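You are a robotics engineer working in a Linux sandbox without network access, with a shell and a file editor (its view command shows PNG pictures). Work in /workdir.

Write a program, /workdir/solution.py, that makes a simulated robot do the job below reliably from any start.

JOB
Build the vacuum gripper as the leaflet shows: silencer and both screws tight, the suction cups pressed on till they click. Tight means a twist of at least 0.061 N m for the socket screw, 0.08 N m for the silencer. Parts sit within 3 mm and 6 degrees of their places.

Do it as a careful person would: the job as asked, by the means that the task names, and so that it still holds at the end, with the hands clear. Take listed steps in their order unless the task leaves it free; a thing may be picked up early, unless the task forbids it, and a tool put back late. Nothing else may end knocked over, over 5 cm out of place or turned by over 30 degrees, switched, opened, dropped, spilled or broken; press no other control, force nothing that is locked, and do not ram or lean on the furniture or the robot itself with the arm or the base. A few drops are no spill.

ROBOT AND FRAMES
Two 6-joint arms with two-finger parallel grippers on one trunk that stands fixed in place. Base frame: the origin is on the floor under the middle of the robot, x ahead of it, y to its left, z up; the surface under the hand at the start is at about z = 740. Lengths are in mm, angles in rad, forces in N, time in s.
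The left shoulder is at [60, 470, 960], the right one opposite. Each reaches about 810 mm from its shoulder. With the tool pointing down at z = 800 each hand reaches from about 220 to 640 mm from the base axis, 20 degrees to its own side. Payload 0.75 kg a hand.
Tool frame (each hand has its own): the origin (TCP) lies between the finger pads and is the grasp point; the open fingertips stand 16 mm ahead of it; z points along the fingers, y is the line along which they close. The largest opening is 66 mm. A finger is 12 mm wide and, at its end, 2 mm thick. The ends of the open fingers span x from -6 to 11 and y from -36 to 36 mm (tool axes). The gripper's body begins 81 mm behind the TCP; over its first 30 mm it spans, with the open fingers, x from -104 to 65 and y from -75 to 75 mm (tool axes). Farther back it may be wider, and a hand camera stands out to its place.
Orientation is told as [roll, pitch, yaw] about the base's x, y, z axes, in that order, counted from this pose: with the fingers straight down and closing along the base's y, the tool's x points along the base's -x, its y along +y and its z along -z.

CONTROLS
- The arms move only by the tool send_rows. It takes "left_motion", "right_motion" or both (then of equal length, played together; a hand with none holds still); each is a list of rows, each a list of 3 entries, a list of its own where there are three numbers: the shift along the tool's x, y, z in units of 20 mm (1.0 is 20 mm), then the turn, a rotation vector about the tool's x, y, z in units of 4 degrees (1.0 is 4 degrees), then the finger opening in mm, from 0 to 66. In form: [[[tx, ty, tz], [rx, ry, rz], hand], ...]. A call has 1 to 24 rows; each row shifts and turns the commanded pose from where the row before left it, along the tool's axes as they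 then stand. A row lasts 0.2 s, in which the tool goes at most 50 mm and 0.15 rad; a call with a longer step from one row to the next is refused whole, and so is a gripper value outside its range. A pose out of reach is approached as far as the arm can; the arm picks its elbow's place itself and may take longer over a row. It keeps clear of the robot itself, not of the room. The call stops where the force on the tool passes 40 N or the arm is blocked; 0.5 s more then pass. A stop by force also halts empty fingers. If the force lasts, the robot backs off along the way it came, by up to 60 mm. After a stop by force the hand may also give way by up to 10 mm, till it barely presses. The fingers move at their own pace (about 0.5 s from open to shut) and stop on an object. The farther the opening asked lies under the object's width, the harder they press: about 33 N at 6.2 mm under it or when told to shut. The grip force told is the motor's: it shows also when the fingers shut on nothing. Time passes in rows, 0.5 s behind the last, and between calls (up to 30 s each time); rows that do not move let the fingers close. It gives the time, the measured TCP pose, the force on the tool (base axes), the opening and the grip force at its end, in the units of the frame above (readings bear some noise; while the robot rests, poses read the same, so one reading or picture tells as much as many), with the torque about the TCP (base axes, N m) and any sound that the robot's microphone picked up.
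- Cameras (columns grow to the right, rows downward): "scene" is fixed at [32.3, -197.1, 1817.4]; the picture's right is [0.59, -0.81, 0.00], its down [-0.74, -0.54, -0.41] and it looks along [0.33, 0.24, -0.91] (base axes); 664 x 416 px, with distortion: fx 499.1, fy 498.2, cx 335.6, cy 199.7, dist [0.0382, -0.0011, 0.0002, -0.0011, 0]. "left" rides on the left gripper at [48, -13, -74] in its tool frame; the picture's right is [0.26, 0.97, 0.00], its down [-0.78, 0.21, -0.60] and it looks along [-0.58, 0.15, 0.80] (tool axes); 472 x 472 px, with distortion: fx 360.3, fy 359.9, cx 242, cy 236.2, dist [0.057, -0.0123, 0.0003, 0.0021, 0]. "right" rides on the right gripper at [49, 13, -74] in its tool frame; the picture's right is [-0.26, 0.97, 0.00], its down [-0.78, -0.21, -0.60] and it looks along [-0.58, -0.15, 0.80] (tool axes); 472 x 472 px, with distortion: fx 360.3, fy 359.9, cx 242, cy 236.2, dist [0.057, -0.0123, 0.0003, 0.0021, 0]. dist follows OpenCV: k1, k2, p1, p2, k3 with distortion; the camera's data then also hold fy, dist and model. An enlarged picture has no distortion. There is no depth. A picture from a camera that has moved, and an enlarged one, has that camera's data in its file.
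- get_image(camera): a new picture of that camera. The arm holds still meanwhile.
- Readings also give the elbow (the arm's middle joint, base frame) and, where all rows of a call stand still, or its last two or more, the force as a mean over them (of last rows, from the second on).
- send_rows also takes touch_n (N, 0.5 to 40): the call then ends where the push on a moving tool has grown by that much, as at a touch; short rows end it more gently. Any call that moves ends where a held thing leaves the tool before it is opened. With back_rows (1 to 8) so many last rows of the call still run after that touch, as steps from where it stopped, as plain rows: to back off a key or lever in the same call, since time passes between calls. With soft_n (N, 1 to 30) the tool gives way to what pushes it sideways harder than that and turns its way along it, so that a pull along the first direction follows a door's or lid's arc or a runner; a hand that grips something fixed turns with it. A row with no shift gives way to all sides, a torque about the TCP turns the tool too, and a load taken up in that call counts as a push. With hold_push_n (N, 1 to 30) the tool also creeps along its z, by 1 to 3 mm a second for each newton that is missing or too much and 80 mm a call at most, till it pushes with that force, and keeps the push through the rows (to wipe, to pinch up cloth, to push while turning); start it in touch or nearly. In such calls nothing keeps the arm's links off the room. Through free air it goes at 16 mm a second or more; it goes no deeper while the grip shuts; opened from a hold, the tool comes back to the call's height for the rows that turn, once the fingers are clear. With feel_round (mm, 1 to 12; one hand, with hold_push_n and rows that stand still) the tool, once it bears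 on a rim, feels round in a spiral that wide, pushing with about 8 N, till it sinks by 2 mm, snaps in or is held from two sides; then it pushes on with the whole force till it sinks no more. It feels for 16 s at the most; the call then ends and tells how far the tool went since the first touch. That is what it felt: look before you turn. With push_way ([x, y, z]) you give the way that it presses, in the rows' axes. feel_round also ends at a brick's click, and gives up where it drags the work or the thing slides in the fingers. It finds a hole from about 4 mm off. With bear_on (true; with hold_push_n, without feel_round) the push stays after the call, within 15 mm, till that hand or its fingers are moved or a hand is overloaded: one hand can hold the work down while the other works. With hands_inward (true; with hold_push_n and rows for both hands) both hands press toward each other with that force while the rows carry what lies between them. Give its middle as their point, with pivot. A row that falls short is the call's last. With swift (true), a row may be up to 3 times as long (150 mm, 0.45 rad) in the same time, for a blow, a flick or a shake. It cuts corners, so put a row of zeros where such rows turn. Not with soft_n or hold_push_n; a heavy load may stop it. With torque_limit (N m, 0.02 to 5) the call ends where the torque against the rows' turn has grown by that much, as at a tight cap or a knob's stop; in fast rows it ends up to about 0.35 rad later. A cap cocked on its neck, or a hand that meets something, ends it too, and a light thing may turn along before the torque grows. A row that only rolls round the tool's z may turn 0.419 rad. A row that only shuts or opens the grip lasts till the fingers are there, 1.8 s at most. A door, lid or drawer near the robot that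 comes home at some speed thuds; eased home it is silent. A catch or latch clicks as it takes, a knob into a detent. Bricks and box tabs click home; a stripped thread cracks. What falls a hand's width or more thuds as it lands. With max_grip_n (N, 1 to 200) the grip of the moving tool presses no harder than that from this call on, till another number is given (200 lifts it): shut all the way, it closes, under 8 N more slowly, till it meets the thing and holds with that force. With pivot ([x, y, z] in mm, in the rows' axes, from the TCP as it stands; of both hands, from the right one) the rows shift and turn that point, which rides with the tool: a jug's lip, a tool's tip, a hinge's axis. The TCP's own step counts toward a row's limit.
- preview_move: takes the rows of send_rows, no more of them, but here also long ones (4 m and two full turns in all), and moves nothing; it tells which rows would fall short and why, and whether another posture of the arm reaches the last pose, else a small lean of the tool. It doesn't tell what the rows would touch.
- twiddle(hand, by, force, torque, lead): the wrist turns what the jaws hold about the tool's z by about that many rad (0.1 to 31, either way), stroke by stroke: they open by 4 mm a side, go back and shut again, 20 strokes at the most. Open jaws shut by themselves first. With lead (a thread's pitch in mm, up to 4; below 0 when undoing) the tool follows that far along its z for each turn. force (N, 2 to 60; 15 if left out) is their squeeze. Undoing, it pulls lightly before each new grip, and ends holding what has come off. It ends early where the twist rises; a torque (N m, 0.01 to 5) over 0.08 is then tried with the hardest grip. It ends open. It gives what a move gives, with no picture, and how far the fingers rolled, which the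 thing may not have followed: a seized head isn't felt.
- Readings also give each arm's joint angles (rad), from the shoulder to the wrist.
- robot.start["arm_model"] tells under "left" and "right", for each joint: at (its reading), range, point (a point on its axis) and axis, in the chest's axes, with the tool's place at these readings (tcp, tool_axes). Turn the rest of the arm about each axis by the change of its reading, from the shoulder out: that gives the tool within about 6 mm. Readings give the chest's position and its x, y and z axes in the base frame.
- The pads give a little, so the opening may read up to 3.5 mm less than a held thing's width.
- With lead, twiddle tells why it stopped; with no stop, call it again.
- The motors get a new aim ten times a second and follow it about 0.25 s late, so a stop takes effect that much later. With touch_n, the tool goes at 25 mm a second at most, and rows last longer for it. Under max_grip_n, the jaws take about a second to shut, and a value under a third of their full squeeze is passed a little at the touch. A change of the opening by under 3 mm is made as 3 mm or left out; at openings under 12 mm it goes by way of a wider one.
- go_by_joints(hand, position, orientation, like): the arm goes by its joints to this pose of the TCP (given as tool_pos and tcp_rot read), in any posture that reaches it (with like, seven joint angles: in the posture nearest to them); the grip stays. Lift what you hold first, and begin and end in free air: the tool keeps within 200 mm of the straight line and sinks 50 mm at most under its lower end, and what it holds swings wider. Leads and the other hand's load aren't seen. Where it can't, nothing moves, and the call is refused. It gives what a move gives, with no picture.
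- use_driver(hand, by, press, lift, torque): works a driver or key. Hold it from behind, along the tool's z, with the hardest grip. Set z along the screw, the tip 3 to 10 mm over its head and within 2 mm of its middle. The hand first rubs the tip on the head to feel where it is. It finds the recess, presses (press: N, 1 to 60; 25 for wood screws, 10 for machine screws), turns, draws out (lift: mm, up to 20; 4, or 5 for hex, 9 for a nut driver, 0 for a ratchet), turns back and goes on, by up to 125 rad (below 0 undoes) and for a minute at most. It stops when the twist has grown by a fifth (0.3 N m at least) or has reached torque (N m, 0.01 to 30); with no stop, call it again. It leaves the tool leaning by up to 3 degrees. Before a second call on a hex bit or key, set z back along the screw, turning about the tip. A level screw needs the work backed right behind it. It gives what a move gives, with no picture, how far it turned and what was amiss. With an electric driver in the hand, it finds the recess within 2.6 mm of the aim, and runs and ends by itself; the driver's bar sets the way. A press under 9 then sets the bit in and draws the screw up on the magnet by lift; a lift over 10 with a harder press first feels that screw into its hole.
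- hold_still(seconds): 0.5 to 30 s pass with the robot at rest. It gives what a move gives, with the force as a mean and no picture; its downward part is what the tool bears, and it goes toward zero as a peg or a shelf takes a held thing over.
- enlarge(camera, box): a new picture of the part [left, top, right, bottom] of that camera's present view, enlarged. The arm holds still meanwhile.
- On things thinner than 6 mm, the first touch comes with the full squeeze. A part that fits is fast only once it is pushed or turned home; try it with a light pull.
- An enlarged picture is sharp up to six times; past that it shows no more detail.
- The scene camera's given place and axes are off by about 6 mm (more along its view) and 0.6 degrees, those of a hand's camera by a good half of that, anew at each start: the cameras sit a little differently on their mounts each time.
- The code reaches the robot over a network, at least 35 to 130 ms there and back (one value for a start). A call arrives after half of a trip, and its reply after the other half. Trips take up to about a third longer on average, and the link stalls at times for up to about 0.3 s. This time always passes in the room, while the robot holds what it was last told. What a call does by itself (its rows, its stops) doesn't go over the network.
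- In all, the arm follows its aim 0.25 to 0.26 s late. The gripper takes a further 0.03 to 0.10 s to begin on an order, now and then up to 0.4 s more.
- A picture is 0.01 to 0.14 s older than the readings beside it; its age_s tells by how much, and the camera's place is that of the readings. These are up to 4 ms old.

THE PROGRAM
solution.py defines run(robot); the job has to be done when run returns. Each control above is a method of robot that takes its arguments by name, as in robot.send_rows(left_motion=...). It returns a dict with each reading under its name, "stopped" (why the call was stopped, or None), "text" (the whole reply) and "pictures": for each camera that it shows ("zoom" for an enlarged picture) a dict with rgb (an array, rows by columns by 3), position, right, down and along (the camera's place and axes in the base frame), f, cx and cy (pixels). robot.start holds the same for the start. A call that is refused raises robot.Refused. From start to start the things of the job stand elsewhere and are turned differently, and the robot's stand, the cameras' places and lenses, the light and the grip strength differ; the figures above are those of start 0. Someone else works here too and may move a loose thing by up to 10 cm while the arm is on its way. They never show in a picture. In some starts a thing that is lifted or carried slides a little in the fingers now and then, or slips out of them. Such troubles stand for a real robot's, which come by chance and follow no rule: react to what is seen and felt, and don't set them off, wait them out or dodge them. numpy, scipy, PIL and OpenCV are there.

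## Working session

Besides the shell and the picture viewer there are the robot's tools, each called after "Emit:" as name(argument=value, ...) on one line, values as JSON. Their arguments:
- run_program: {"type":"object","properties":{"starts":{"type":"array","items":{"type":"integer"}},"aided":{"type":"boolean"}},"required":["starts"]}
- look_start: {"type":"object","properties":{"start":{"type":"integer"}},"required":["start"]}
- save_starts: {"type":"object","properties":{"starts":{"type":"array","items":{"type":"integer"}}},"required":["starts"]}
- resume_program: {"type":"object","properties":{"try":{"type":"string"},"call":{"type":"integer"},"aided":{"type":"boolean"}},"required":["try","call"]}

Start 0 reads:
time: 0.0
left_tool_pos: [262.0, 124.9, 1092.3]
left_tcp_rot: [0.009, 0.005, -0.002]
left_contact_force: [-0.2, -0.1, -0.5]
left_ft_torque: [-0.02, 0.01, -0.01]
left_grip_width: 65.9
left_gripper_force: 0.1
left_joint angles: [1.04, 0.155, 0.0, 1.265, 0.002, 1.731, 1.038]
left_elbow: [113.0, 379.0, 1246.9]
right_tool_pos: [338.4, -104.3, 1044.6]
right_tcp_rot: [-0.011, 0.007, 0.0]
right_contact_force: [0.5, -0.2, 0.5]
right_ft_torque: [0.02, -0.01, -0.01]
right_grip_width: 65.9
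right_gripper_force: 0.1
right_joint angles: [0.92, 0.367, 0.0, 1.119, 0.0, 1.669, 0.918]
right_elbow: [158.9, -339.9, 1219.2]
chest position: [0.0, -0.0, 960.0]
chest axes: [[1.0, -0.0002, 0.0], [0.0002, 1.0, 0.0], [0.0, 0.0, 1.0]]
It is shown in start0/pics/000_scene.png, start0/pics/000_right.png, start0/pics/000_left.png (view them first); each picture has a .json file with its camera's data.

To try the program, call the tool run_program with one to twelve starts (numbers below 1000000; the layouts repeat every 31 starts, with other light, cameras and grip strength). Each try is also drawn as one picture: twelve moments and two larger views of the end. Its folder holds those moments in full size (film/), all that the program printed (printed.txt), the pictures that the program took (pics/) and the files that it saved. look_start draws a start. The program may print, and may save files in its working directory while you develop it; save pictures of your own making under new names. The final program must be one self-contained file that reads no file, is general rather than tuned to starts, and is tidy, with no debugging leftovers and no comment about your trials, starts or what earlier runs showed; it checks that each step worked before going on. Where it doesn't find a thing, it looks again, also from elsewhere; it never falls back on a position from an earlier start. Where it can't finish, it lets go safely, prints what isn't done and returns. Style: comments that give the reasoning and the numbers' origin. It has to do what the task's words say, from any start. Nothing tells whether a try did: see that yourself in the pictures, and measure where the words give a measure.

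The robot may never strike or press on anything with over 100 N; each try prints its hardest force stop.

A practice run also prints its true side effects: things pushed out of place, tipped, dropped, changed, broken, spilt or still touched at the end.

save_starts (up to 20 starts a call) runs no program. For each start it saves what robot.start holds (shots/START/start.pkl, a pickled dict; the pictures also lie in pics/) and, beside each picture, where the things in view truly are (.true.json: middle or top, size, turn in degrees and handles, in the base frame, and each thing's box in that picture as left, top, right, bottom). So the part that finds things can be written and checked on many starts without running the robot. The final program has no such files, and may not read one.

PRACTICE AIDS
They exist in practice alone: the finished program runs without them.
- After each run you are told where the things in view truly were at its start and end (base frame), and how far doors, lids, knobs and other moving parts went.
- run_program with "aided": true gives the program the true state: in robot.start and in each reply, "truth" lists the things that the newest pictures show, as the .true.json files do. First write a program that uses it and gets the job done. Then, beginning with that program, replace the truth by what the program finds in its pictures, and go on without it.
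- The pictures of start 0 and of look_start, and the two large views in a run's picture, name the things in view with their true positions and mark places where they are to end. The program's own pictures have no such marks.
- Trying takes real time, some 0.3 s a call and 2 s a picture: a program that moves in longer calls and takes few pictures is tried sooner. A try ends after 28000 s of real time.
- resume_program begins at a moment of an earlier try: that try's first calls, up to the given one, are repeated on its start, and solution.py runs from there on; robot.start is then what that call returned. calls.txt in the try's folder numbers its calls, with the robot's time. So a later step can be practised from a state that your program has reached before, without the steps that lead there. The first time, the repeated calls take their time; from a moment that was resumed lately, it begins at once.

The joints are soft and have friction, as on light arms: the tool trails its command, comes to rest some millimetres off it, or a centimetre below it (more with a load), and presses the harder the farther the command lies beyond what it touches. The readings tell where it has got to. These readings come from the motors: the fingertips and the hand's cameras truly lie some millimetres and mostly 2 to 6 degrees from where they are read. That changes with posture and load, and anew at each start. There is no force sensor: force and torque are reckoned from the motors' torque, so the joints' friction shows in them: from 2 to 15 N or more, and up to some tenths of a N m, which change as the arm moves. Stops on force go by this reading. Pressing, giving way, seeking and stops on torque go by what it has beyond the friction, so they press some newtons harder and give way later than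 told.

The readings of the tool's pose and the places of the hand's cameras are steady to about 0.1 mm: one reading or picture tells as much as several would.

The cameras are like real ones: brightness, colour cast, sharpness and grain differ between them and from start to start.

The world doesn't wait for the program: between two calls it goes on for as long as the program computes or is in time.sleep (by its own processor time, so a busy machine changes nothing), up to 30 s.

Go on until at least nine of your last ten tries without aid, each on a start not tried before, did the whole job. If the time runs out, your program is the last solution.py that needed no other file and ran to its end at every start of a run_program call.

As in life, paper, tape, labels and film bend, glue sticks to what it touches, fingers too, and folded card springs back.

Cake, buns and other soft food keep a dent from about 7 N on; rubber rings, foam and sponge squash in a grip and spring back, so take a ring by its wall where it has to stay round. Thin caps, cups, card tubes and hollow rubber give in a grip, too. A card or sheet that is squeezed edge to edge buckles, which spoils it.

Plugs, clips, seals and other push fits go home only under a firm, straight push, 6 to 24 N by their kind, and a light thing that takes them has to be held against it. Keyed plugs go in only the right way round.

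```bash
cd /workdir; ls -laR . | head -50; cat start0/pics/*.json; nproc; free -g; python3 -V
```

```text
.:
total 16
drwxr-xr-x  4 agent agent 4096 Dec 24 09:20 .
drwxr-xr-x 22 root  root  4096 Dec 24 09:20 ..
drwxr-xr-x  2 agent agent 4096 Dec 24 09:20 pics
drwxr-xr-x  3 agent agent 4096 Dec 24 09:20 start0

./pics:
total 8
drwxr-xr-x 2 agent agent 4096 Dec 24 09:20 .
drwxr-xr-x 4 agent agent 4096 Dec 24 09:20 ..

./start0:
total 12
drwxr-xr-x 3 agent agent 4096 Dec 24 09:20 .
drwxr-xr-x 4 agent agent 4096 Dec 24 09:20 ..
drwxr-xr-x 2 agent agent 4096 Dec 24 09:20 pics

./start0/pics:
total 1036
drwxr-xr-x 2 agent agent   4096 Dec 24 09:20 .
drwxr-xr-x 3 agent agent   4096 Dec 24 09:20 ..
-rw-r--r-- 1 agent agent    273 Jan  1  1970 000_left.json
-rw-r--r-- 1 agent agent 295346 Jan  1  1970 000_left.png
-rw-r--r-- 1 agent agent    273 Jan  1  1970 000_right.json
-rw-r--r-- 1 agent agent 294499 Jan  1  1970 000_right.png
-rw-r--r-- 1 agent agent    273 Jan  1  1970 000_scene.json
-rw-r--r-- 1 agent agent 444811 Jan  1  1970 000_scene.png
{"position": [213.6, 111.9, 1167.0], "right": [-0.2542, 0.9671, 0.0101], "down": [0.7803, 0.1989, 0.5929], "along": [0.5714, 0.1586, -0.8052], "f": 360.3, "cx": 242.0, "cy": 236.2, "fy": 359.9, "dist": [0.057, -0.0123, 0.0003, 0.0021, 0], "model": "radial", "age_s": 0.121}{"position": [289.7, -90.6, 1118.1], "right": [0.2553, 0.9668, -0.0112], "down": [0.7807, -0.1993, 0.5924], "along": [0.5704, -0.16, -0.8056], "f": 360.3, "cx": 242.0, "cy": 236.2, "fy": 359.9, "dist": [0.057, -0.0123, 0.0003, 0.0021, 0], "model": "radial", "age_s": 0.125}{"position": [32.3, -197.1, 1817.4], "right": [0.5906, -0.807, 0.0], "down": [-0.7367, -0.5392, -0.4081], "along": [0.3293, 0.241, -0.9129], "f": 499.1, "cx": 335.6, "cy": 199.7, "fy": 498.2, "dist":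 [0.0382, -0.0011, 0.0002, -0.0011, 0], "model": "radial", "age_s": 0.095}2
               total        used        free      shared  buff/cache   available
Mem:               3           0           3           0           0           3
Swap:              0           0           0
Python 3.13.15
```

View /workdir/start0/pics/000_scene.png

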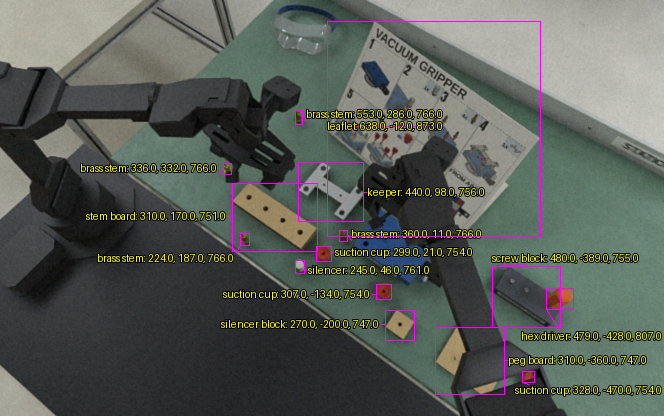

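View /workdir/start0/pics/000_right.png

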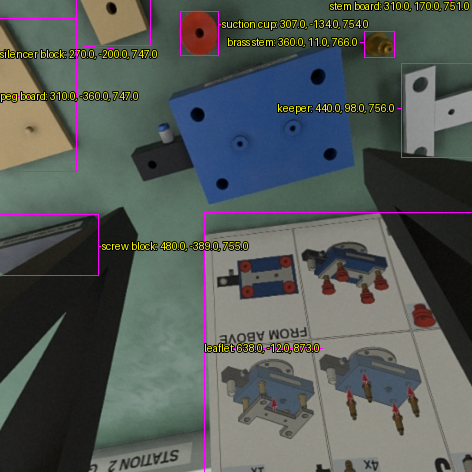

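View /workdir/start0/pics/000_left.png

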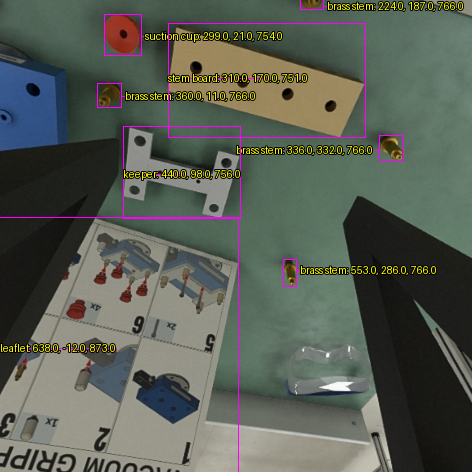

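Emit:
save_starts(starts=[0,1,2,3,4,5,6,7,8,9,10,11,12,13,14,15,16,17,18,19])

```text
shots/0: start.pkl, pics/000_scene.true.json, pics/000_right.true.json, pics/000_left.true.json
shots/1: start.pkl, pics/000_scene.true.json, pics/000_right.true.json, pics/000_left.true.json
shots/2: start.pkl, pics/000_scene.true.json, pics/000_right.true.json, pics/000_left.true.json
shots/3: start.pkl, pics/000_scene.true.json, pics/000_right.true.json, pics/000_left.true.json
shots/4: start.pkl, pics/000_scene.true.json, pics/000_right.true.json, pics/000_left.true.json
shots/5: start.pkl, pics/000_scene.true.json, pics/000_right.true.json, pics/000_left.true.json
shots/6: start.pkl, pics/000_scene.true.json, pics/000_right.true.json, pics/000_left.true.json
shots/7: start.pkl, pics/000_scene.true.json, pics/000_right.true.json, pics/000_left.true.json
shots/8: start.pkl, pics/000_scene.true.json, pics/000_right.true.json, pics/000_left.true.json
shots/9: start.pkl, pics/000_scene.true.json, pics/000_right.true.json, pics/000_left.true.json
shots/10: start.pkl, pics/000_scene.true.json, pics/000_right.true.json, pics/000_left.true.json
shots/11: start.pkl, pics/000_scene.true.json, pics/000_right.true.json, pics/000_left.true.json
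shots/12: start.pkl, pics/000_scene.true.json, pics/000_right.true.json, pics/000_left.true.json
shots/13: start.pkl, pics/000_scene.true.json, pics/000_right.true.json, pics/000_left.true.json
shots/14: start.pkl, pics/000_scene.true.json, pics/000_right.true.json, pics/000_left.true.json
shots/15: start.pkl, pics/000_scene.true.json, pics/000_right.true.json, pics/000_left.true.json
shots/16: start.pkl, pics/000_scene.true.json, pics/000_right.true.json, pics/000_left.true.json
shots/17: start.pkl, pics/000_scene.true.json, pics/000_right.true.json, pics/000_left.true.json
shots/18: start.pkl, pics/000_scene.true.json, pics/000_right.true.json, pics/000_left.true.json
shots/19: start.pkl, pics/000_scene.true.json, pics/000_right.true.json, pics/000_left.true.json
```

Emit:
look_start(start=1)

```text
time: 0.0
left_tool_pos: [314.5, 163.0, 1055.2]
left_tcp_rot: [0.009, 0.005, -0.003]
left_contact_force: [0.4, -0.1, 0.4]
left_ft_torque: [-0.01, -0.02, 0.01]
left_grip_width: 65.9
left_gripper_force: 0.0
left_joint angles: [0.88, 0.14, 0.0, 1.41, 0.0, 1.602, 0.874]
left_elbow: [124.0, 391.9, 1249.0]
right_tool_pos: [386.5, -159.2, 977.2]
right_tcp_rot: [-0.005, 0.009, 0.001]
right_contact_force: [0.1, -0.4, 0.7]
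right_ft_torque: [0.01, 0.02, 0.0]
right_grip_width: 65.9
right_gripper_force: 0.1
right_joint angles: [0.759, 0.342, 0.0, 1.382, 0.002, 1.428, 0.756]
right_elbow: [172.9, -362.3, 1223.0]
chest position: [-0.0, 0.1, 959.9]
chest axes: [[1.0, -0.0002, 0.0], [0.0002, 1.0, 0.0], [0.0, 0.0, 1.0]]
pictures: runs/002_start1/pics/000_scene.png, runs/002_start1/pics/000_right.png, runs/002_start1/pics/000_left.png
```

```bash
cd /workdir; cat shots/0/pics/000_scene.true.json; echo; cat shots/0/pics/000_right.true.json; echo; ls shots/0/pics; python3 -c "
import pickle
d=pickle.load(open('shots/0/start.pkl','rb'))
for k,v in d.items():
    if k=='pictures':
        for c,p in v.items(): print(c,{a:(b if a!='rgb' else b.shape) for a,b in p.items()})
    else: print(k,':',v)
"; pip list 2>/dev/null
```

```text
{"time_s": 0.0, "things": [{"name": "brass stem", "centre": [553.0, 286.0, 766.0], "size": [19.0, 19.0, 52.0], "yaw": -51.0, "tilt": 0, "foot_top_z": [740.0, 792.0], "box": [295, 110, 302, 124]}, {"name": "brass stem", "centre": [224.0, 187.0, 766.0], "size": [19.0, 19.0, 52.0], "yaw": 107.0, "tilt": 0, "foot_top_z": [740.0, 792.0], "box": [240, 233, 249, 245]}, {"name": "brass stem", "centre": [360.0, 11.0, 766.0], "size": [19.0, 19.0, 52.0], "yaw": 155.0, "tilt": 0, "foot_top_z": [740.0, 792.0], "box": [339, 230, 347, 241]}, {"name": "brass stem", "centre": [336.0, 332.0, 766.0], "size": [19.0, 19.0, 52.0], "yaw": -69.0, "tilt": 0, "foot_top_z": [740.0, 792.0], "box": [223, 163, 231, 174]}, {"name": "keeper", "centre": [440.0, 98.0, 756.0], "size": [130.0, 94.0, 8.0], "yaw": -90.0, "tilt": 0, "foot_top_z": [752.0, 760.0], "box": [298, 162, 363, 221]}, {"name": "suction cup", "centre": [299.0, 21.0, 754.0], "size": [31.0, 31.0, 28.0], "yaw": -154.0, "tilt": 0, "foot_top_z":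 [740.0, 768.0], "box": [316, 246, 331, 261]}, {"name": "suction cup", "centre": [307.0, -134.0, 754.0], "size": [31.0, 31.0, 28.0], "yaw": 48.0, "tilt": 0, "foot_top_z": [740.0, 768.0], "box": [376, 284, 391, 299]}, {"name": "suction cup", "centre": [328.0, -470.0, 754.0], "size": [31.0, 31.0, 28.0], "yaw": -114.0, "tilt": 0, "foot_top_z": [740.0, 768.0], "box": [522, 371, 534, 382]}, {"name": "silencer", "centre": [245.0, 46.0, 761.0], "size": [19.0, 20.0, 41.0], "yaw": -133.0, "tilt": 0, "foot_top_z": [740.0, 781.0], "box": [295, 260, 304, 273]}, {"name": "silencer block", "centre": [270.0, -200.0, 747.0], "size": [44.0, 44.0, 14.0], "yaw": -90.0, "tilt": 0, "foot_top_z": [740.0, 754.0], "box": [385, 310, 414, 340]}, {"name": "stem board", "centre": [310.0, 170.0, 751.0], "size": [200.0, 60.0, 22.0], "yaw": -90.0, "tilt": 0, "foot_top_z": [740.0, 762.0], "box": [232, 183, 317, 251]}, {"name": "leaflet", "centre": [638.0, -12.0, 873.0], "size": [420.0, 193.0, 265.0], "yaw": -98.0, "tilt": 0, "foot_top_z": [740.0, 1005.0], "box": [327, 21, 540, 236]}, {"name": "peg board", "centre": [310.0, -360.0, 747.0], "size": [120.0, 120.0, 15.0], "yaw": -90.0, "tilt": 0, "foot_top_z": [740.0, 755.0], "box": [435, 327, 504, 394]}, {"name": "hex driver", "centre": [479.0, -428.0, 807.0], "size": [28.0, 32.0, 125.0], "yaw": -91.0, "tilt": 1, "foot_top_z": [744.0, 869.0], "box": [546, 288, 573, 309]}, {"name": "screw block", "centre": [480.0, -389.0, 755.0], "size": [130.0, 60.0, 30.0], "yaw": -91.0, "tilt": 0, "foot_top_z": [740.0, 770.0], "box": [492, 266, 560, 327]}]}
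{"time_s": 0.0, "things": [{"name": "brass stem", "centre": [553.0, 286.0, 766.0], "size": [19.0, 19.0, 52.0], "yaw": -51.0, "tilt": 0, "foot_top_z": [740.0, 792.0]}, {"name": "brass stem", "centre": [224.0, 187.0, 766.0], "size": [19.0, 19.0, 52.0], "yaw": 107.0, "tilt": 0, "foot_top_z": [740.0, 792.0]}, {"name": "brass stem", "centre": [360.0, 11.0, 766.0], "size": [19.0, 19.0, 52.0], "yaw": 155.0, "tilt": 0, "foot_top_z": [740.0, 792.0], "box": [364, 31, 394, 57]}, {"name": "brass stem", "centre": [336.0, 332.0, 766.0], "size": [19.0, 19.0, 52.0], "yaw": -69.0, "tilt": 0, "foot_top_z": [740.0, 792.0]}, {"name": "keeper", "centre": [440.0, 98.0, 756.0], "size": [130.0, 94.0, 8.0], "yaw": -90.0, "tilt": 0, "foot_top_z": [752.0, 760.0], "box": [401, 63, 490, 157]}, {"name": "suction cup", "centre": [299.0, 21.0, 754.0], "size": [31.0, 31.0, 28.0], "yaw": -154.0, "tilt": 0, "foot_top_z": [740.0, 768.0]}, {"name": "suction cup", "centre": [307.0, -134.0, 754.0], "size": [31.0, 31.0, 28.0], "yaw": 48.0, "tilt": 0, "foot_top_z": [740.0, 768.0], "box": [180, 11, 218, 55]}, {"name": "suction cup", "centre": [328.0, -470.0, 754.0], "size": [31.0, 31.0, 28.0], "yaw": -114.0, "tilt": 0, "foot_top_z": [740.0, 768.0]}, {"name": "silencer", "centre": [245.0, 46.0, 761.0], "size": [19.0, 20.0, 41.0], "yaw": -133.0, "tilt": 0, "foot_top_z": [740.0, 781.0]}, {"name": "silencer block", "centre": [270.0, -200.0, 747.0], "size": [44.0, 44.0, 14.0], "yaw": -90.0, "tilt": 0, "foot_top_z": [740.0, 754.0], "box": [76, -9, 150, 45]}, {"name": "stem board", "centre": [310.0, 170.0, 751.0], "size": [200.0, 60.0, 22.0], "yaw": -90.0, "tilt": 0, "foot_top_z": [740.0, 762.0], "box": [440, -11, 460, -8]}, {"name": "leaflet", "centre": [638.0, -12.0, 873.0], "size": [420.0, 193.0, 265.0], "yaw": -98.0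, "tilt": 0, "foot_top_z": [740.0, 1005.0], "box": [204, 212, 492, 485]}, {"name": "peg board", "centre": [310.0, -360.0, 747.0], "size": [120.0, 120.0, 15.0], "yaw": -90.0, "tilt": 0, "foot_top_z": [740.0, 755.0], "box": [-4, 18, 76, 171]}, {"name": "hex driver", "centre": [479.0, -428.0, 807.0], "size": [28.0, 32.0, 125.0], "yaw": -91.0, "tilt": 1, "foot_top_z": [744.0, 869.0]}, {"name": "screw block", "centre": [480.0, -389.0, 755.0], "size": [130.0, 60.0, 30.0], "yaw": -91.0, "tilt": 0, "foot_top_z": [740.0, 770.0], "box": [-1, 214, 98, 275]}]}
000_left.json
000_left.png
000_left.true.json
000_right.json
000_right.png
000_right.true.json
000_scene.json
000_scene.png
000_scene.true.json
stopped : None
text : time: 0.0
left_tool_pos: [262.0, 124.9, 1092.3]
left_tcp_rot: [0.009, 0.005, -0.002]
left_contact_force: [-0.2, -0.1, -0.5]
left_ft_torque: [-0.02, 0.01, -0.01]
left_grip_width: 65.9
left_gripper_force: 0.1
left_joint angles: [1.04, 0.155, 0.0, 1.265, 0.002, 1.731, 1.038]
left_elbow: [113.0, 379.0, 1246.9]
right_tool_pos: [338.4, -104.3, 1044.6]
right_tcp_rot: [-0.011, 0.007, 0.0]
right_contact_force: [0.5, -0.2, 0.5]
right_ft_torque: [0.02, -0.01, -0.01]
right_grip_width: 65.9
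right_gripper_force: 0.1
right_joint angles: [0.92, 0.367, 0.0, 1.119, 0.0, 1.669, 0.918]
right_elbow: [158.9, -339.9, 1219.2]
chest position: [0.0, -0.0, 960.0]
chest axes: [[1.0, -0.0002, 0.0], [0.0002, 1.0, 0.0], [0.0, 0.0, 1.0]]
time : 0.0
left_tool_pos : [262.0, 124.9, 1092.3]
left_tcp_rot : [0.009, 0.005, -0.002]
left_contact_force : [-0.2, -0.1, -0.5]
left_ft_torque : [-0.02, 0.01, -0.01]
left_grip_width : 65.9
left_gripper_force : 0.1
left_joint angles : [1.04, 0.155, 0.0, 1.265, 0.002, 1.731, 1.038]
left_elbow : [113.0, 379.0, 1246.9]
right_tool_pos : [338.4, -104.3, 1044.6]
right_tcp_rot : [-0.011, 0.007, 0.0]
right_contact_force : [0.5, -0.2, 0.5]
right_ft_torque : [0.02, -0.01, -0.01]
right_grip_width : 65.9
right_gripper_force : 0.1
right_joint angles : [0.92, 0.367, 0.0, 1.119, 0.0, 1.669, 0.918]
right_elbow : [158.9, -339.9, 1219.2]
chest position : [0.0, -0.0, 960.0]
chest axes : [[1.0, -0.0002, 0.0], [0.0002, 1.0, 0.0], [0.0, 0.0, 1.0]]
scene {'position': array([  32.3, -197.1, 1817.4]), 'right': array([ 0.5906, -0.807 ,  0.    ]), 'down': array([-0.7367, -0.5392, -0.4081]), 'along': array([ 0.3293,  0.241 , -0.9129]), 'f': 499.1, 'cx': 335.6, 'cy': 199.7, 'fy': 498.2, 'dist': array([ 0.0382, -0.0011,  0.0002, -0.0011,  0.    ]), 'model': 'radial', 'age_s': 0.095, 'rgb': (416, 664, 3)}
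right {'position': array([ 289.7,  -90.6, 1118.1]), 'right': array([ 0.2553,  0.9668, -0.0112]), 'down': array([ 0.7807, -0.1993,  0.5924]), 'along': array([ 0.5704, -0.16  , -0.8056]), 'f': 360.3, 'cx': 242.0, 'cy': 236.2, 'fy': 359.9, 'dist': array([ 0.057 , -0.0123,  0.0003,  0.0021,  0.    ]), 'model': 'radial', 'age_s': 0.125, 'rgb': (472, 472, 3)}
left {'position': array([ 213.6,  111.9, 1167. ]), 'right': array([-0.2542,  0.9671,  0.0101]), 'down': array([0.7803, 0.1989, 0.5929]), 'along': array([ 0.5714,  0.1586, -0.8052]), 'f': 360.3, 'cx': 242.0, 'cy': 236.2, 'fy': 359.9, 'dist': array([ 0.057 , -0.0123,  0.0003,  0.0021,  0.    ]), 'model': 'radial', 'age_s': 0.121, 'rgb': (472, 472, 3)}
arm_model : {'left': {'at': [1.04039, 0.15499, 0.0, 1.26589, 0.00157, 1.73119, 1.03812], 'range': [[-3.05433, 3.05433], [-1.81514, 1.22173], [0.0, 0.0], [0.03491, 3.10669], [-3.05433, 3.05433], [-1.8326, 2.19911], [-3.05433, 3.05433]], 'point': [[60.0, 470.0, -48.0], [60.0, 470.0, 0.0], [60.0, 470.0, 0.0], [113.2, 379.3, 287.2], [213.2, 208.7, 317.1], [263.2, 123.4, 332.0], [262.5, 124.3, 227.3]], 'axis': [[0.0, 0.0, -1.0], [0.8626, 0.5058, 0.0], [0.0, 0.0, 0.0], [0.8626, 0.5058, 0.0], [-0.5002, 0.8529, -0.1494], [0.8627, 0.5056, -0.0016], [0.0066, -0.0082, 0.9999]], 'slides': [False, False, False, False, False, False, False], 'tcp': [262.0, 125.0, 132.3], 'tool_axes': [[-1.0, 0.0018, 0.0058], [0.0018, 1.0, 0.0082], [-0.0058, 0.0082, -1.0]]}, 'right': {'at': [0.92031, 0.36687, 0.0, 1.11858, -0.00017, 1.66853, 0.91874], 'range': [[-3.05433, 3.05433], [-1.81514, 1.22173], [0.0, 0.0], [0.03491, 3.10669], [-3.05433, 3.05433], [-1.8326, 2.19911], [-3.05433, 3.05433]], 'point': [[60.0, -470.0, -48.1], [60.0, -470.0, 0.0], [60.0, -470.0, 0.0], [158.8, -340.1, 258.7], [279.5, -181.6,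 275.7], [339.9, -102.3, 284.2], [339.1, -103.3, 179.5]], 'axis': [[0.0, 0.0, 1.0], [-0.7957, 0.6056, 0.0], [0.0, 0.0, 0.0], [-0.7957, 0.6056, 0.0], [0.6034, 0.7929, 0.0852], [-0.7957, 0.6056, -0.0001], [-0.0074, -0.0099, -0.9999]], 'slides': [False, False, False, False, False, False, False], 'tcp': [338.5, -104.3, 84.5], 'tool_axes': [[-1.0, -0.0007, 0.0066], [-0.0007, 1.0, -0.0099], [-0.0066, -0.0099, -0.9999]]}}
```

View /workdir/runs/002_start1/pics/000_scene.png

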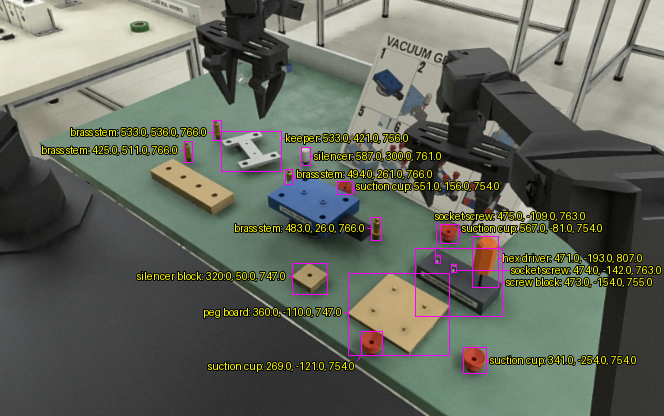

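Emit:
save_starts(starts=[20,21,22,23,24,25,26,27,28,29,30])

```text
shots/20: start.pkl, pics/000_scene.true.json, pics/000_right.true.json, pics/000_left.true.json
shots/21: start.pkl, pics/000_scene.true.json, pics/000_right.true.json, pics/000_left.true.json
shots/22: start.pkl, pics/000_scene.true.json, pics/000_right.true.json, pics/000_left.true.json
shots/23: start.pkl, pics/000_scene.true.json, pics/000_right.true.json, pics/000_left.true.json
shots/24: start.pkl, pics/000_scene.true.json, pics/000_right.true.json, pics/000_left.true.json
shots/25: start.pkl, pics/000_scene.true.json, pics/000_right.true.json, pics/000_left.true.json
shots/26: start.pkl, pics/000_scene.true.json, pics/000_right.true.json, pics/000_left.true.json
shots/27: start.pkl, pics/000_scene.true.json, pics/000_right.true.json, pics/000_left.true.json
shots/28: start.pkl, pics/000_scene.true.json, pics/000_right.true.json, pics/000_left.true.json
shots/29: start.pkl, pics/000_scene.true.json, pics/000_right.true.json, pics/000_left.true.json
shots/30: start.pkl, pics/000_scene.true.json, pics/000_right.true.json, pics/000_left.true.json
```

View /workdir/tmp/m.png

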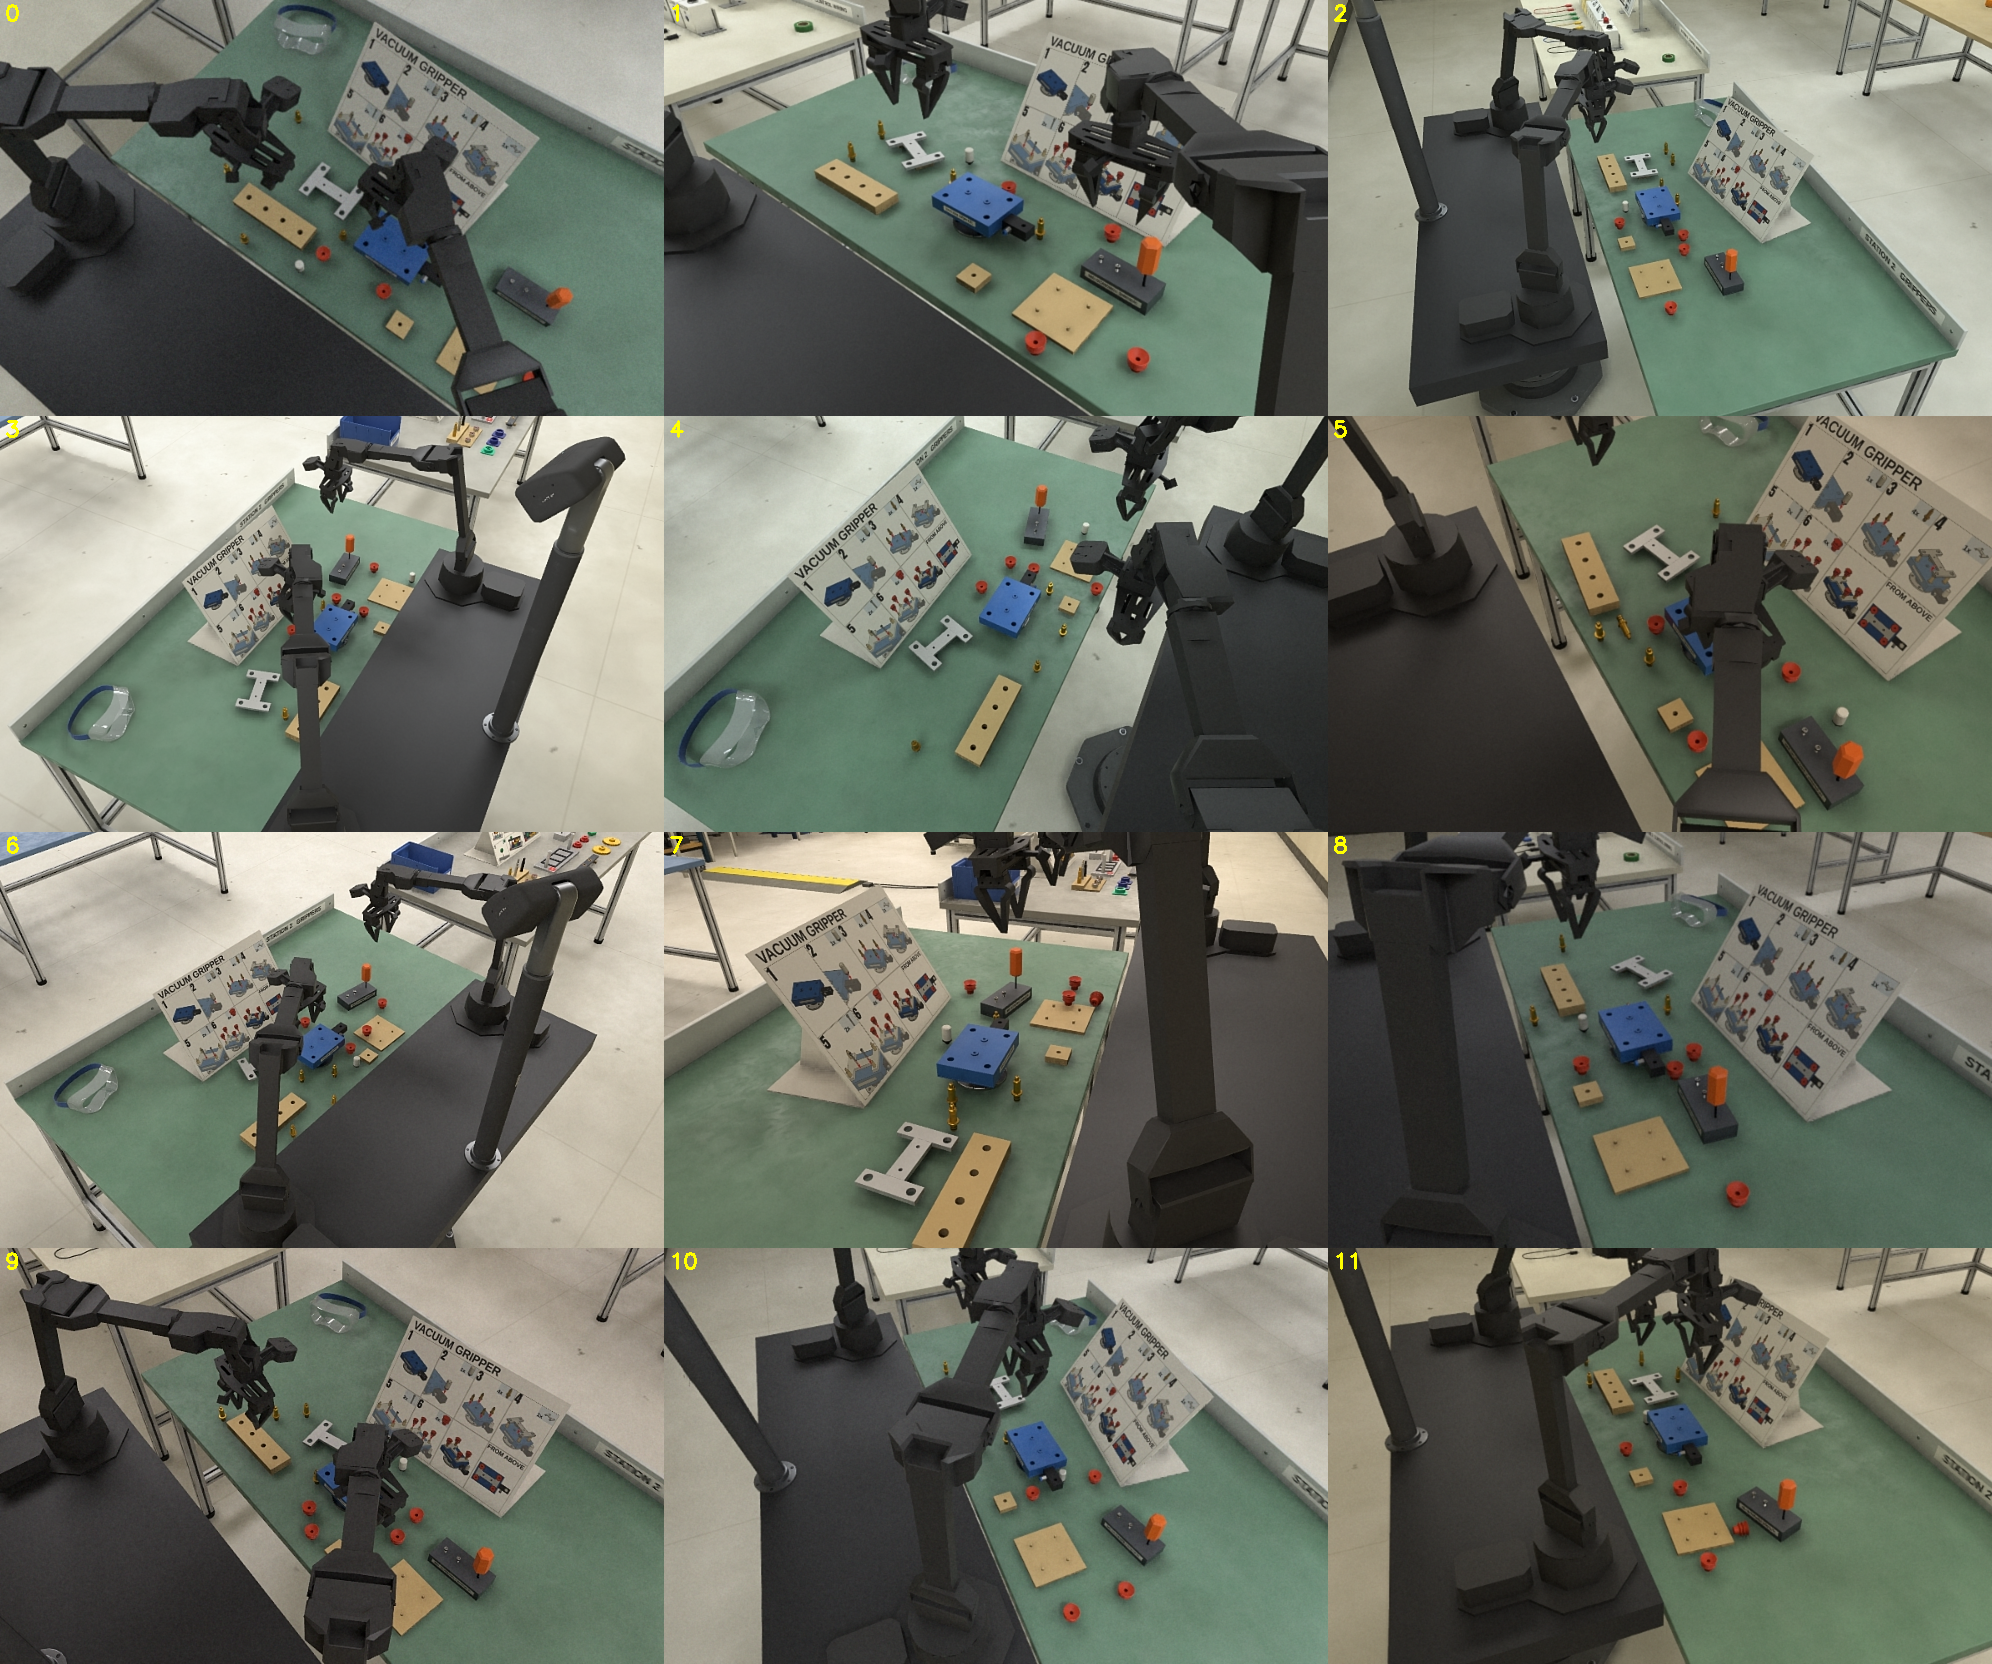

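```bash
cd /workdir; cat > dev/tab.py <<'E'
import json,pickle,numpy as np,collections
for s in range(31):
    t=json.load(open(f'/workdir/shots/{s}/pics/000_scene.true.json'))['things']
    by=collections.defaultdict(list)
    for x in t: by[x['name']].append(x)
    print('==',s)
    for n in ['brass stem','suction cup','silencer','keeper','hex driver','leaflet']+[k for k in by if k not in ('brass stem','suction cup','silencer','keeper','hex driver','leaflet','stem board','peg board','silencer block','screw block','socket screw')]:
        print('  ',n[:9],' '.join('(%d,%d,%d%s%s)'%(*x['centre'],' y%d'%x['yaw'] if n in('keeper','leaflet') or x['tilt']>2 else '',' T%d'%x['tilt'] if x['tilt']>2 else '') for x in by[n]),end=';')
    print()
E
python3 dev/tab.py
```

```text
== 0
   brass ste (553,286,766) (224,187,766) (360,11,766) (336,332,766);   suction c (299,21,754) (307,-134,754) (328,-470,754);   silencer (245,46,761);   keeper (440,98,756 y-90);   hex drive (479,-428,807);   leaflet (638,-12,873 y-98);
== 1
   brass ste (494,261,766) (533,536,766) (425,511,766) (483,26,766);   suction c (551,156,754) (341,-254,754) (567,-81,754) (269,-121,754);   silencer (587,300,761);   keeper (533,421,756 y-112);   hex drive (471,-193,807);   leaflet ;
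== 2
   brass ste (581,167,766) (522,-65,766) (498,29,766) (580,242,766);   suction c (488,-226,754) (320,-115,754) (470,-287,754) (366,-489,754);   silencer (356,-47,761);   keeper (466,175,756 y-92);   hex drive ;   leaflet ;   keeper re (466,175,746);
== 3
   brass ste (395,-65,766) (424,-237,766) (317,174,766);   suction c (362,-493,754) (460,-104,754) (300,-281,754) (406,-294,754);   silencer (225,-501,761);   keeper (428,135,756 y-73);   hex drive (453,-482,807);   leaflet (621,-134,873 y-93);
== 4
   brass ste (569,348,766) (484,-165,766) (419,61,766) (402,-60,766);   suction c (374,-227,754) (553,-212,754) (622,-205,754) (652,-89,754);   silencer (482,-423,761);   keeper (659,106,756 y-106);   hex drive (628,-412,807);   leaflet ;
== 5
   brass ste (277,254,766) (636,436,766) (331,163,766) (325,253,748 y-8 T98);   suction c (325,-14,754) (493,247,754) (377,223,754) (532,21,754);   silencer (550,-87,761);   keeper (473,384,756 y-75);   hex drive (474,-168,807);   leaflet ;
== 6
   brass ste (237,218,766) (221,66,766) (298,-23,766) (358,58,766);   suction c (328,-132,754) (387,-370,754) (520,-127,754) (336,-223,762);   silencer (274,-97,761);   keeper (491,92,756 y-110);   hex drive (473,-386,807);   leaflet ;
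== 7
   brass ste (406,204,766) (308,151,766) (383,252,766) (417,-51,766);   suction c (302,-312,754) (542,-212,754) (239,-240,754 y14 T87) (297,-212,762);   silencer (498,21,761);   keeper (410,347,756 y-93);   hex drive (424,-212,807);   leaflet ;
== 8
   brass ste (225,157,766) (414,91,766) (361,473,766) (505,91,766);   suction c (410,-397,754) (278,-30,754) (436,-110,754) (492,-74,754);   silencer (316,96,761);   keeper (509,268,756 y-69);   hex drive (444,-256,807);   leaflet ;
== 9
   brass ste (496,312,766) (386,398,766) (565,271,766) (452,82,766);   suction c (352,-29,754) (386,25,754) (491,-157,754) (563,-143,754);   silencer (638,-18,761);   keeper (557,144,756 y-75);   hex drive (550,-334,807);   leaflet ;
== 10
   brass ste (420,288,766) (348,-17,766) (283,333,766);   suction c (290,-497,754) (339,-208,754) (414,-497,754) (504,-219,754);   silencer (427,-188,761);   keeper (409,168,756 y-86);   hex drive (510,-427,807);   leaflet ;   keeper re (409,168,746);
== 11
   brass ste (503,165,766) (258,222,766) (435,291,766);   suction c (265,-101,754) (310,-492,754) (336,-276,754) (408,-432,755 y82 T87);   silencer (352,-1,761);   keeper (418,136,756 y-85);   hex drive (496,-447,807);   leaflet (656,29,873 y-83);   keeper re (418,136,746);
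== 12
   brass ste (657,253,766) (636,-3,766) (334,74,766) (433,110,766);   suction c (599,-60,754) (411,1,754) (349,-8,754) (484,-238,754);   silencer (550,-385,761);   keeper (526,169,756 y-76);   hex drive (590,-259,807);   leaflet ;
== 13
   brass ste (357,56,766) (492,116,766) (447,112,766) (394,-31,766);   suction c (562,-170,754) (458,-356,754) (621,-259,754) (368,-359,754);   silencer (450,-134,761);   keeper (608,216,756 y-100);   hex drive (540,-329,807);   leaflet ;
== 14
   brass ste (605,190,766) (437,-20,766) (356,26,766) (487,269,766);   suction c (466,-477,754) (577,-252,754) (445,-342,762) (603,-75,754);   silencer (617,-136,761);   keeper (555,81,756 y-71);   hex drive ;   leaflet ;   keeper re (555,81,746);
== 15
   brass ste (486,134,766) (446,97,766) (672,177,766) (362,319,766);   suction c (395,-352,754) (453,41,754) (478,-216,762) (683,-148,754);   silencer ;   keeper (577,287,756 y-108);   hex drive (577,-279,807);   leaflet ;
== 16
   brass ste (403,-39,766) (619,35,766) (337,-46,766) (376,13,766);   suction c (459,-463,754) (379,-318,762) (412,-261,754) (503,24,754);   silencer (602,-121,761);   keeper (556,174,756 y-79);   hex drive (549,-324,807);   leaflet ;
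== 17
   brass ste (396,127,766) (456,237,766) (502,416,766) (467,480,766);   suction c (586,-90,754) (351,30,754) (495,-161,754) (602,-250,754);   silencer (518,58,761);   keeper (551,236,756 y-81);   hex drive (482,-331,807);   leaflet ;
== 18
   brass ste (492,8,766) (434,-21,766) (237,-103,766) (440,247,766);   suction c (504,-169,754) (381,-34,754) (589,-377,754) (524,-303,754);   silencer (267,-29,761);   keeper (410,98,756 y-92);   hex drive (432,-403,807);   leaflet ;   keeper re (410,98,746);
== 19
   brass ste (533,200,766) (529,123,766) (366,149,766) (288,162,766);   suction c (291,-117,754) (436,147,754) (413,-366,754) (515,-16,754);   silencer (396,-93,761);   keeper (511,307,756 y-92);   hex drive (482,-274,807);   leaflet ;   keeper re (511,307,746);
== 20
   brass ste (268,312,766) (502,-49,766) (254,-6,766) (478,12,766);   suction c (479,-234,754) (339,-250,754) (511,-367,754) (474,-157,754);   silencer (280,-69,761);   keeper (422,127,756 y-97);   hex drive (428,-424,807);   leaflet ;
== 21
   brass ste (309,49,766) (418,189,748 y44 T98) (557,28,766) (271,288,766);   suction c (316,-39,754) (644,-236,754) (513,-213,762) (372,-358,754);   silencer (391,67,761);   keeper (458,206,756 y-84);   hex drive (488,-398,807);   leaflet (724,53,873 y-100);
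== 22
   brass ste (318,140,748 y-134 T98) (663,152,766) (555,-17,766) (543,41,766);   suction c (394,-23,754) (550,-245,754) (637,-66,754) (514,-371,754);   silencer (359,-111,761);   keeper (541,186,756 y-81);   hex drive (583,-458,807);   leaflet ;
== 23
   brass ste (532,105,766) (409,250,766) (547,339,766) (243,133,766);   suction c (499,-106,754) (514,-165,754) (335,-140,754) (491,-39,754);   silencer (390,-173,761);   keeper (437,138,756 y-103);   hex drive (452,-360,807);   leaflet ;
== 24
   brass ste (578,229,766) (574,-59,766) (524,-58,766) (415,-129,766);   suction c (447,-186,754) (500,-278,754) (369,-341,754) (442,-311,754);   silencer (625,-316,761);   keeper (598,64,756 y-89);   hex drive ;   leaflet ;   keeper re (598,64,746);
== 25
   brass ste (561,219,766) (295,82,766) (316,-69,766) (546,-197,766);   suction c (348,12,754) (390,-186,754) (387,-424,754) (554,-262,754);   silencer (290,124,761);   keeper (519,112,756 y-81);   hex drive (474,-387,807);   leaflet ;   keeper re (519,112,746);
== 26
   brass ste (296,-187,766) (402,-247,766) (354,-193,766) (281,126,766);   suction c (373,-341,754) (570,-453,754) (305,-502,762) (294,-350,754);   silencer (491,-321,761);   keeper (500,118,756 y-105);   hex drive (489,-471,807);   leaflet ;
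== 27
   brass ste (362,125,766) (513,242,766) (446,-143,766) (561,196,748 y92 T98);   suction c (663,-415,754) (570,-292,754) (398,-529,754) (489,-521,754);   silencer (679,-161,761);   keeper (618,18,756 y-98);   hex drive ;   leaflet ;   keeper re (618,18,746);
== 28
   brass ste (456,339,766) (529,157,766) (360,175,766) (341,359,766);   suction c (602,-123,754) (359,117,754) (511,-103,754) (355,-182,762);   silencer (588,52,761);   keeper (545,300,756 y-81);   hex drive (555,-279,807);   leaflet ;
== 29
   brass ste (415,283,766) (367,309,766) (256,32,766);   suction c (243,-351,762) (481,13,754) (328,-476,754) (516,-213,754);   silencer (316,-130,761);   keeper (447,147,756 y-123);   hex drive ;   leaflet (685,-65,873 y-84);   keeper re (447,147,746);
== 30
   brass ste (476,106,766) (619,532,766) (597,486,766) (515,232,766);   suction c (432,-35,754) (420,247,754) (640,66,754) (426,-159,762);   silencer (612,7,761);   keeper (594,370,756 y-99);   hex drive (589,-180,807);   leaflet ;
```

```bash
cd /workdir; cat > dev/lib0.py <<'E'
import numpy as np, cv2, pickle, time
from scipy.spatial.transform import Rotation as Rot
R0=np.diag([-1.,1.,-1.])
def rpy2R(r): return Rot.from_euler('xyz',r).as_matrix()@R0
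def R2rpy(R): return Rot.from_matrix(R@R0).as_euler('xyz')
def pose(r,h): return np.array(r[h+'_tool_pos'],float), rpy2R(r[h+'_tcp_rot'])
def rows_to(p0,Ra,p1,Rb,grip,step=40.,rstep=0.12):
    rv=Rot.from_matrix(Ra.T@Rb).as_rotvec()
    n=max(1,int(np.ceil(np.linalg.norm(p1-p0)/step)),int(np.ceil(np.linalg.norm(rv)/rstep)))
    rows=[];R=Ra
    for i in range(n):
        rows.append([list(R.T@(p1-p0)/n/20),list(np.degrees(rv/n)/4),grip])
        R=R@Rot.from_rotvec(rv/n).as_matrix()
    return rows
def save(name,p):
    cv2.imwrite(name+'.png',p['rgb'][:,:,::-1])
E
cat dev/lib0.py > solution.py; cat >> solution.py <<'E'
def run(robot):
    r=robot.start
    print([k for k in r]); print([m for m in dir(robot) if not m.startswith('_')])
    print(r.get('truth'))
    def mv(h,p,rpy,g=66):
        nonlocal r
        p0,Ra=pose(r,h)
        rows=rows_to(p0,Ra,np.array(p,float),rpy2R(rpy),g)
        for i in range(0,len(rows),24):
            t=time.time()
            r=robot.send_rows(**{h+'_motion':rows[i:i+24]})
            print('call',time.time()-t,list(r['pictures']))
        print(r['text'])
    mv('left',[300,450,1050],[0,0,0])
    mv('right',[300,-450,1050],[0,0,0])
    t=time.time()
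    z=robot.enlarge(camera='scene',box=[320,15,545,240]); print(time.time()-t,z['text'],{k:(v if k!='rgb' else v.shape) for k,v in z['pictures']['zoom'].items()})
    mv('right',[400,-20,980],[0,-0.45,0])
    t=time.time()
    z=robot.get_image(camera='right'); print(time.time()-t,z['text'],list(z))
    for b in ([0,0,236,236],[236,0,472,236],[0,236,236,472],[236,236,472,472],[0,0,472,472]):
        t=time.time()
        z=robot.enlarge(camera='right',box=b); print(time.time()-t,z['text'],{k:(v if k!='rgb' else v.shape) for k,v in z['pictures']['zoom'].items()})
    print(z.get('truth'))
E
```

```text
(no output)
```

Emit:
run_program(starts=[0], aided=true)

```text
start 0: the program ran to its end; ended at 8 s after 10 calls; force stops 0; side effects: none; picture: runs/004_start0/film.png
truly, at the start (base frame, mm): brass stem middle [553.0, 286.0, 766.0], turned -51.0 degrees; brass stem middle [224.0, 187.0, 766.0], turned 107.0 degrees; brass stem middle [360.0, 11.0, 766.0], turned 155.0 degrees; brass stem middle [336.0, 332.0, 766.0], turned -69.0 degrees; keeper middle [440.0, 98.0, 756.0], turned -90.0 degrees; suction cup middle [299.0, 21.0, 754.0], turned -154.0 degrees; suction cup middle [307.0, -134.0, 754.0], turned 48.0 degrees; suction cup middle [328.0, -470.0, 754.0], turned -114.0 degrees; silencer middle [245.0, 46.0, 761.0], turned -133.0 degrees; silencer block middle [270.0, -200.0, 747.0], turned -90.0 degrees; stem board middle [310.0, 170.0, 751.0], turned -90.0 degrees; leaflet middle [638.0, -12.0, 873.0], turned -98.0 degrees; peg board middle [310.0, -360.0, 747.0], turned -90.0 degrees; hex driver middle [479.0, -428.0, 807.0], turned -91.0 degrees; screw block middle [480.0, -389.0, 755.0], turned -91.0 degrees
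truly, at the end (base frame, mm): brass stem middle [553.0, 286.0, 766.0], turned -51.0 degrees; brass stem middle [224.0, 187.0, 766.0], turned 107.0 degrees; brass stem middle [360.0, 11.0, 766.0], turned 155.0 degrees; brass stem middle [336.0, 332.0, 766.0], turned -69.0 degrees; keeper middle [440.0, 98.0, 756.0], turned -90.0 degrees; suction cup middle [299.0, 21.0, 754.0], turned -154.0 degrees; suction cup middle [307.0, -134.0, 754.0], turned 48.0 degrees; suction cup middle [328.0, -470.0, 754.0], turned -114.0 degrees; silencer middle [245.0, 46.0, 761.0], turned -133.0 degrees; leaflet middle [638.0, -12.0, 873.0], turned -98.0 degrees; stem board middle [310.0, 170.0, 751.0], turned -90.0 degrees; silencer block middle [270.0, -200.0, 747.0], turned -90.0 degrees; peg board middle [310.0, -360.0, 747.0], turned -90.0 degrees; hex driver middle [479.0, -428.0, 807.0], turned -91.0 degrees; screw block middle [480.0, -389.0, 755.0], turned -91.0 degrees
: 735.5, 'cx': 13.1, 'cy': 0.4, 'age_s': 0.125, 'rgb': (472, 472, 3)}
0.6092190742492676 1.02 times; it has an f, cx and cy of its own {'position': array([ 318. ,  -10.4, 1026.6]), 'right': array([0.2332, 0.966 , 0.1117]), 'down': array([ 0.4374, -0.2068,  0.8752]), 'along': array([ 0.8685, -0.1552, -0.4707]), 'f': 367.6, 'cx': 242.6, 'cy': 236.2, 'age_s': 0.118, 'rgb': (472, 472, 3)}
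[{'name': 'brass stem', 'centre': [553.0, 286.0, 766.0], 'size': [19.0, 19.0, 52.0], 'yaw': -51.0, 'tilt': 0, 'foot_top_z': [740.0, 792.0]}, {'name': 'brass stem', 'centre': [224.0, 187.0, 766.0], 'size': [19.0, 19.0, 52.0], 'yaw': 107.0, 'tilt': 0, 'foot_top_z': [740.0, 792.0]}, {'name': 'brass stem', 'centre': [360.0, 11.0, 766.0], 'size': [19.0, 19.0, 52.0], 'yaw': 155.0, 'tilt': 0, 'foot_top_z': [740.0, 792.0]}, {'name': 'brass stem', 'centre': [336.0, 332.0, 766.0], 'size': [19.0, 19.0, 52.0], 'yaw': -69.0, 'tilt': 0, 'foot_top_z': [740.0, 792.0]}, {'name': 'keeper', 'centre': [440.0, 98.0, 756.0], 'size': [130.0, 94.0, 8.0], 'yaw': -90.0, 'tilt': 0, 'foot_top_z': [752.0, 760.0]}, {'name': 'suction cup', 'centre': [299.0, 21.0, 754.0], 'size': [31.0, 31.0, 28.0], 'yaw': -154.0, 'tilt': 0, 'foot_top_z': [740.0, 768.0]}, {'name': 'suction cup', 'centre': [307.0, -134.0, 754.0], 'size': [31.0, 31.0, 28.0], 'yaw': 48.0, 'tilt': 0, 'foot_top_z': [740.0, 768.0]}, {'name': 'suction cup', 'centre': [328.0, -470.0, 754.0], 'size': [31.0, 31.0, 28.0], 'yaw': -114.0, 'tilt': 0, 'foot_top_z': [740.0, 768.0]}, {'name': 'silencer', 'centre': [245.0, 46.0, 761.0], 'size': [19.0, 20.0, 41.0], 'yaw': -133.0, 'tilt': 0, 'foot_top_z': [740.0, 781.0]}, {'name': 'leaflet', 'centre': [638.0, -12.0, 873.0], 'size': [420.0, 193.0, 265.0], 'yaw': -98.0, 'tilt': 0, 'foot_top_z': [740.0, 1005.0]}, {'name': 'stem board', 'centre': [310.0, 170.0, 751.0], 'size': [200.0, 60.0, 22.0], 'yaw': -90.0, 'tilt': 0, 'foot_top_z': [740.0, 762.0]}, {'name': 'silencer block', 'centre': [270.0, -200.0, 747.0], 'size': [44.0, 44.0, 14.0], 'yaw': -90.0, 'tilt': 0, 'foot_top_z': [740.0, 754.0]}, {'name': 'peg board', 'centre': [310.0, -360.0, 747.0], 'size': [120.0, 120.0, 15.0], 'yaw': -90.0, 'tilt': 0, 'foot_top_z':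 [740.0, 755.0]}, {'name': 'hex driver', 'centre': [479.0, -428.0, 807.0], 'size': [28.0, 32.0, 125.0], 'yaw': -91.0, 'tilt': 1, 'foot_top_z': [744.0, 869.0]}, {'name': 'screw block', 'centre': [480.0, -389.0, 755.0], 'size': [130.0, 60.0, 30.0], 'yaw': -91.0, 'tilt': 0, 'foot_top_z': [740.0, 770.0]}]
```

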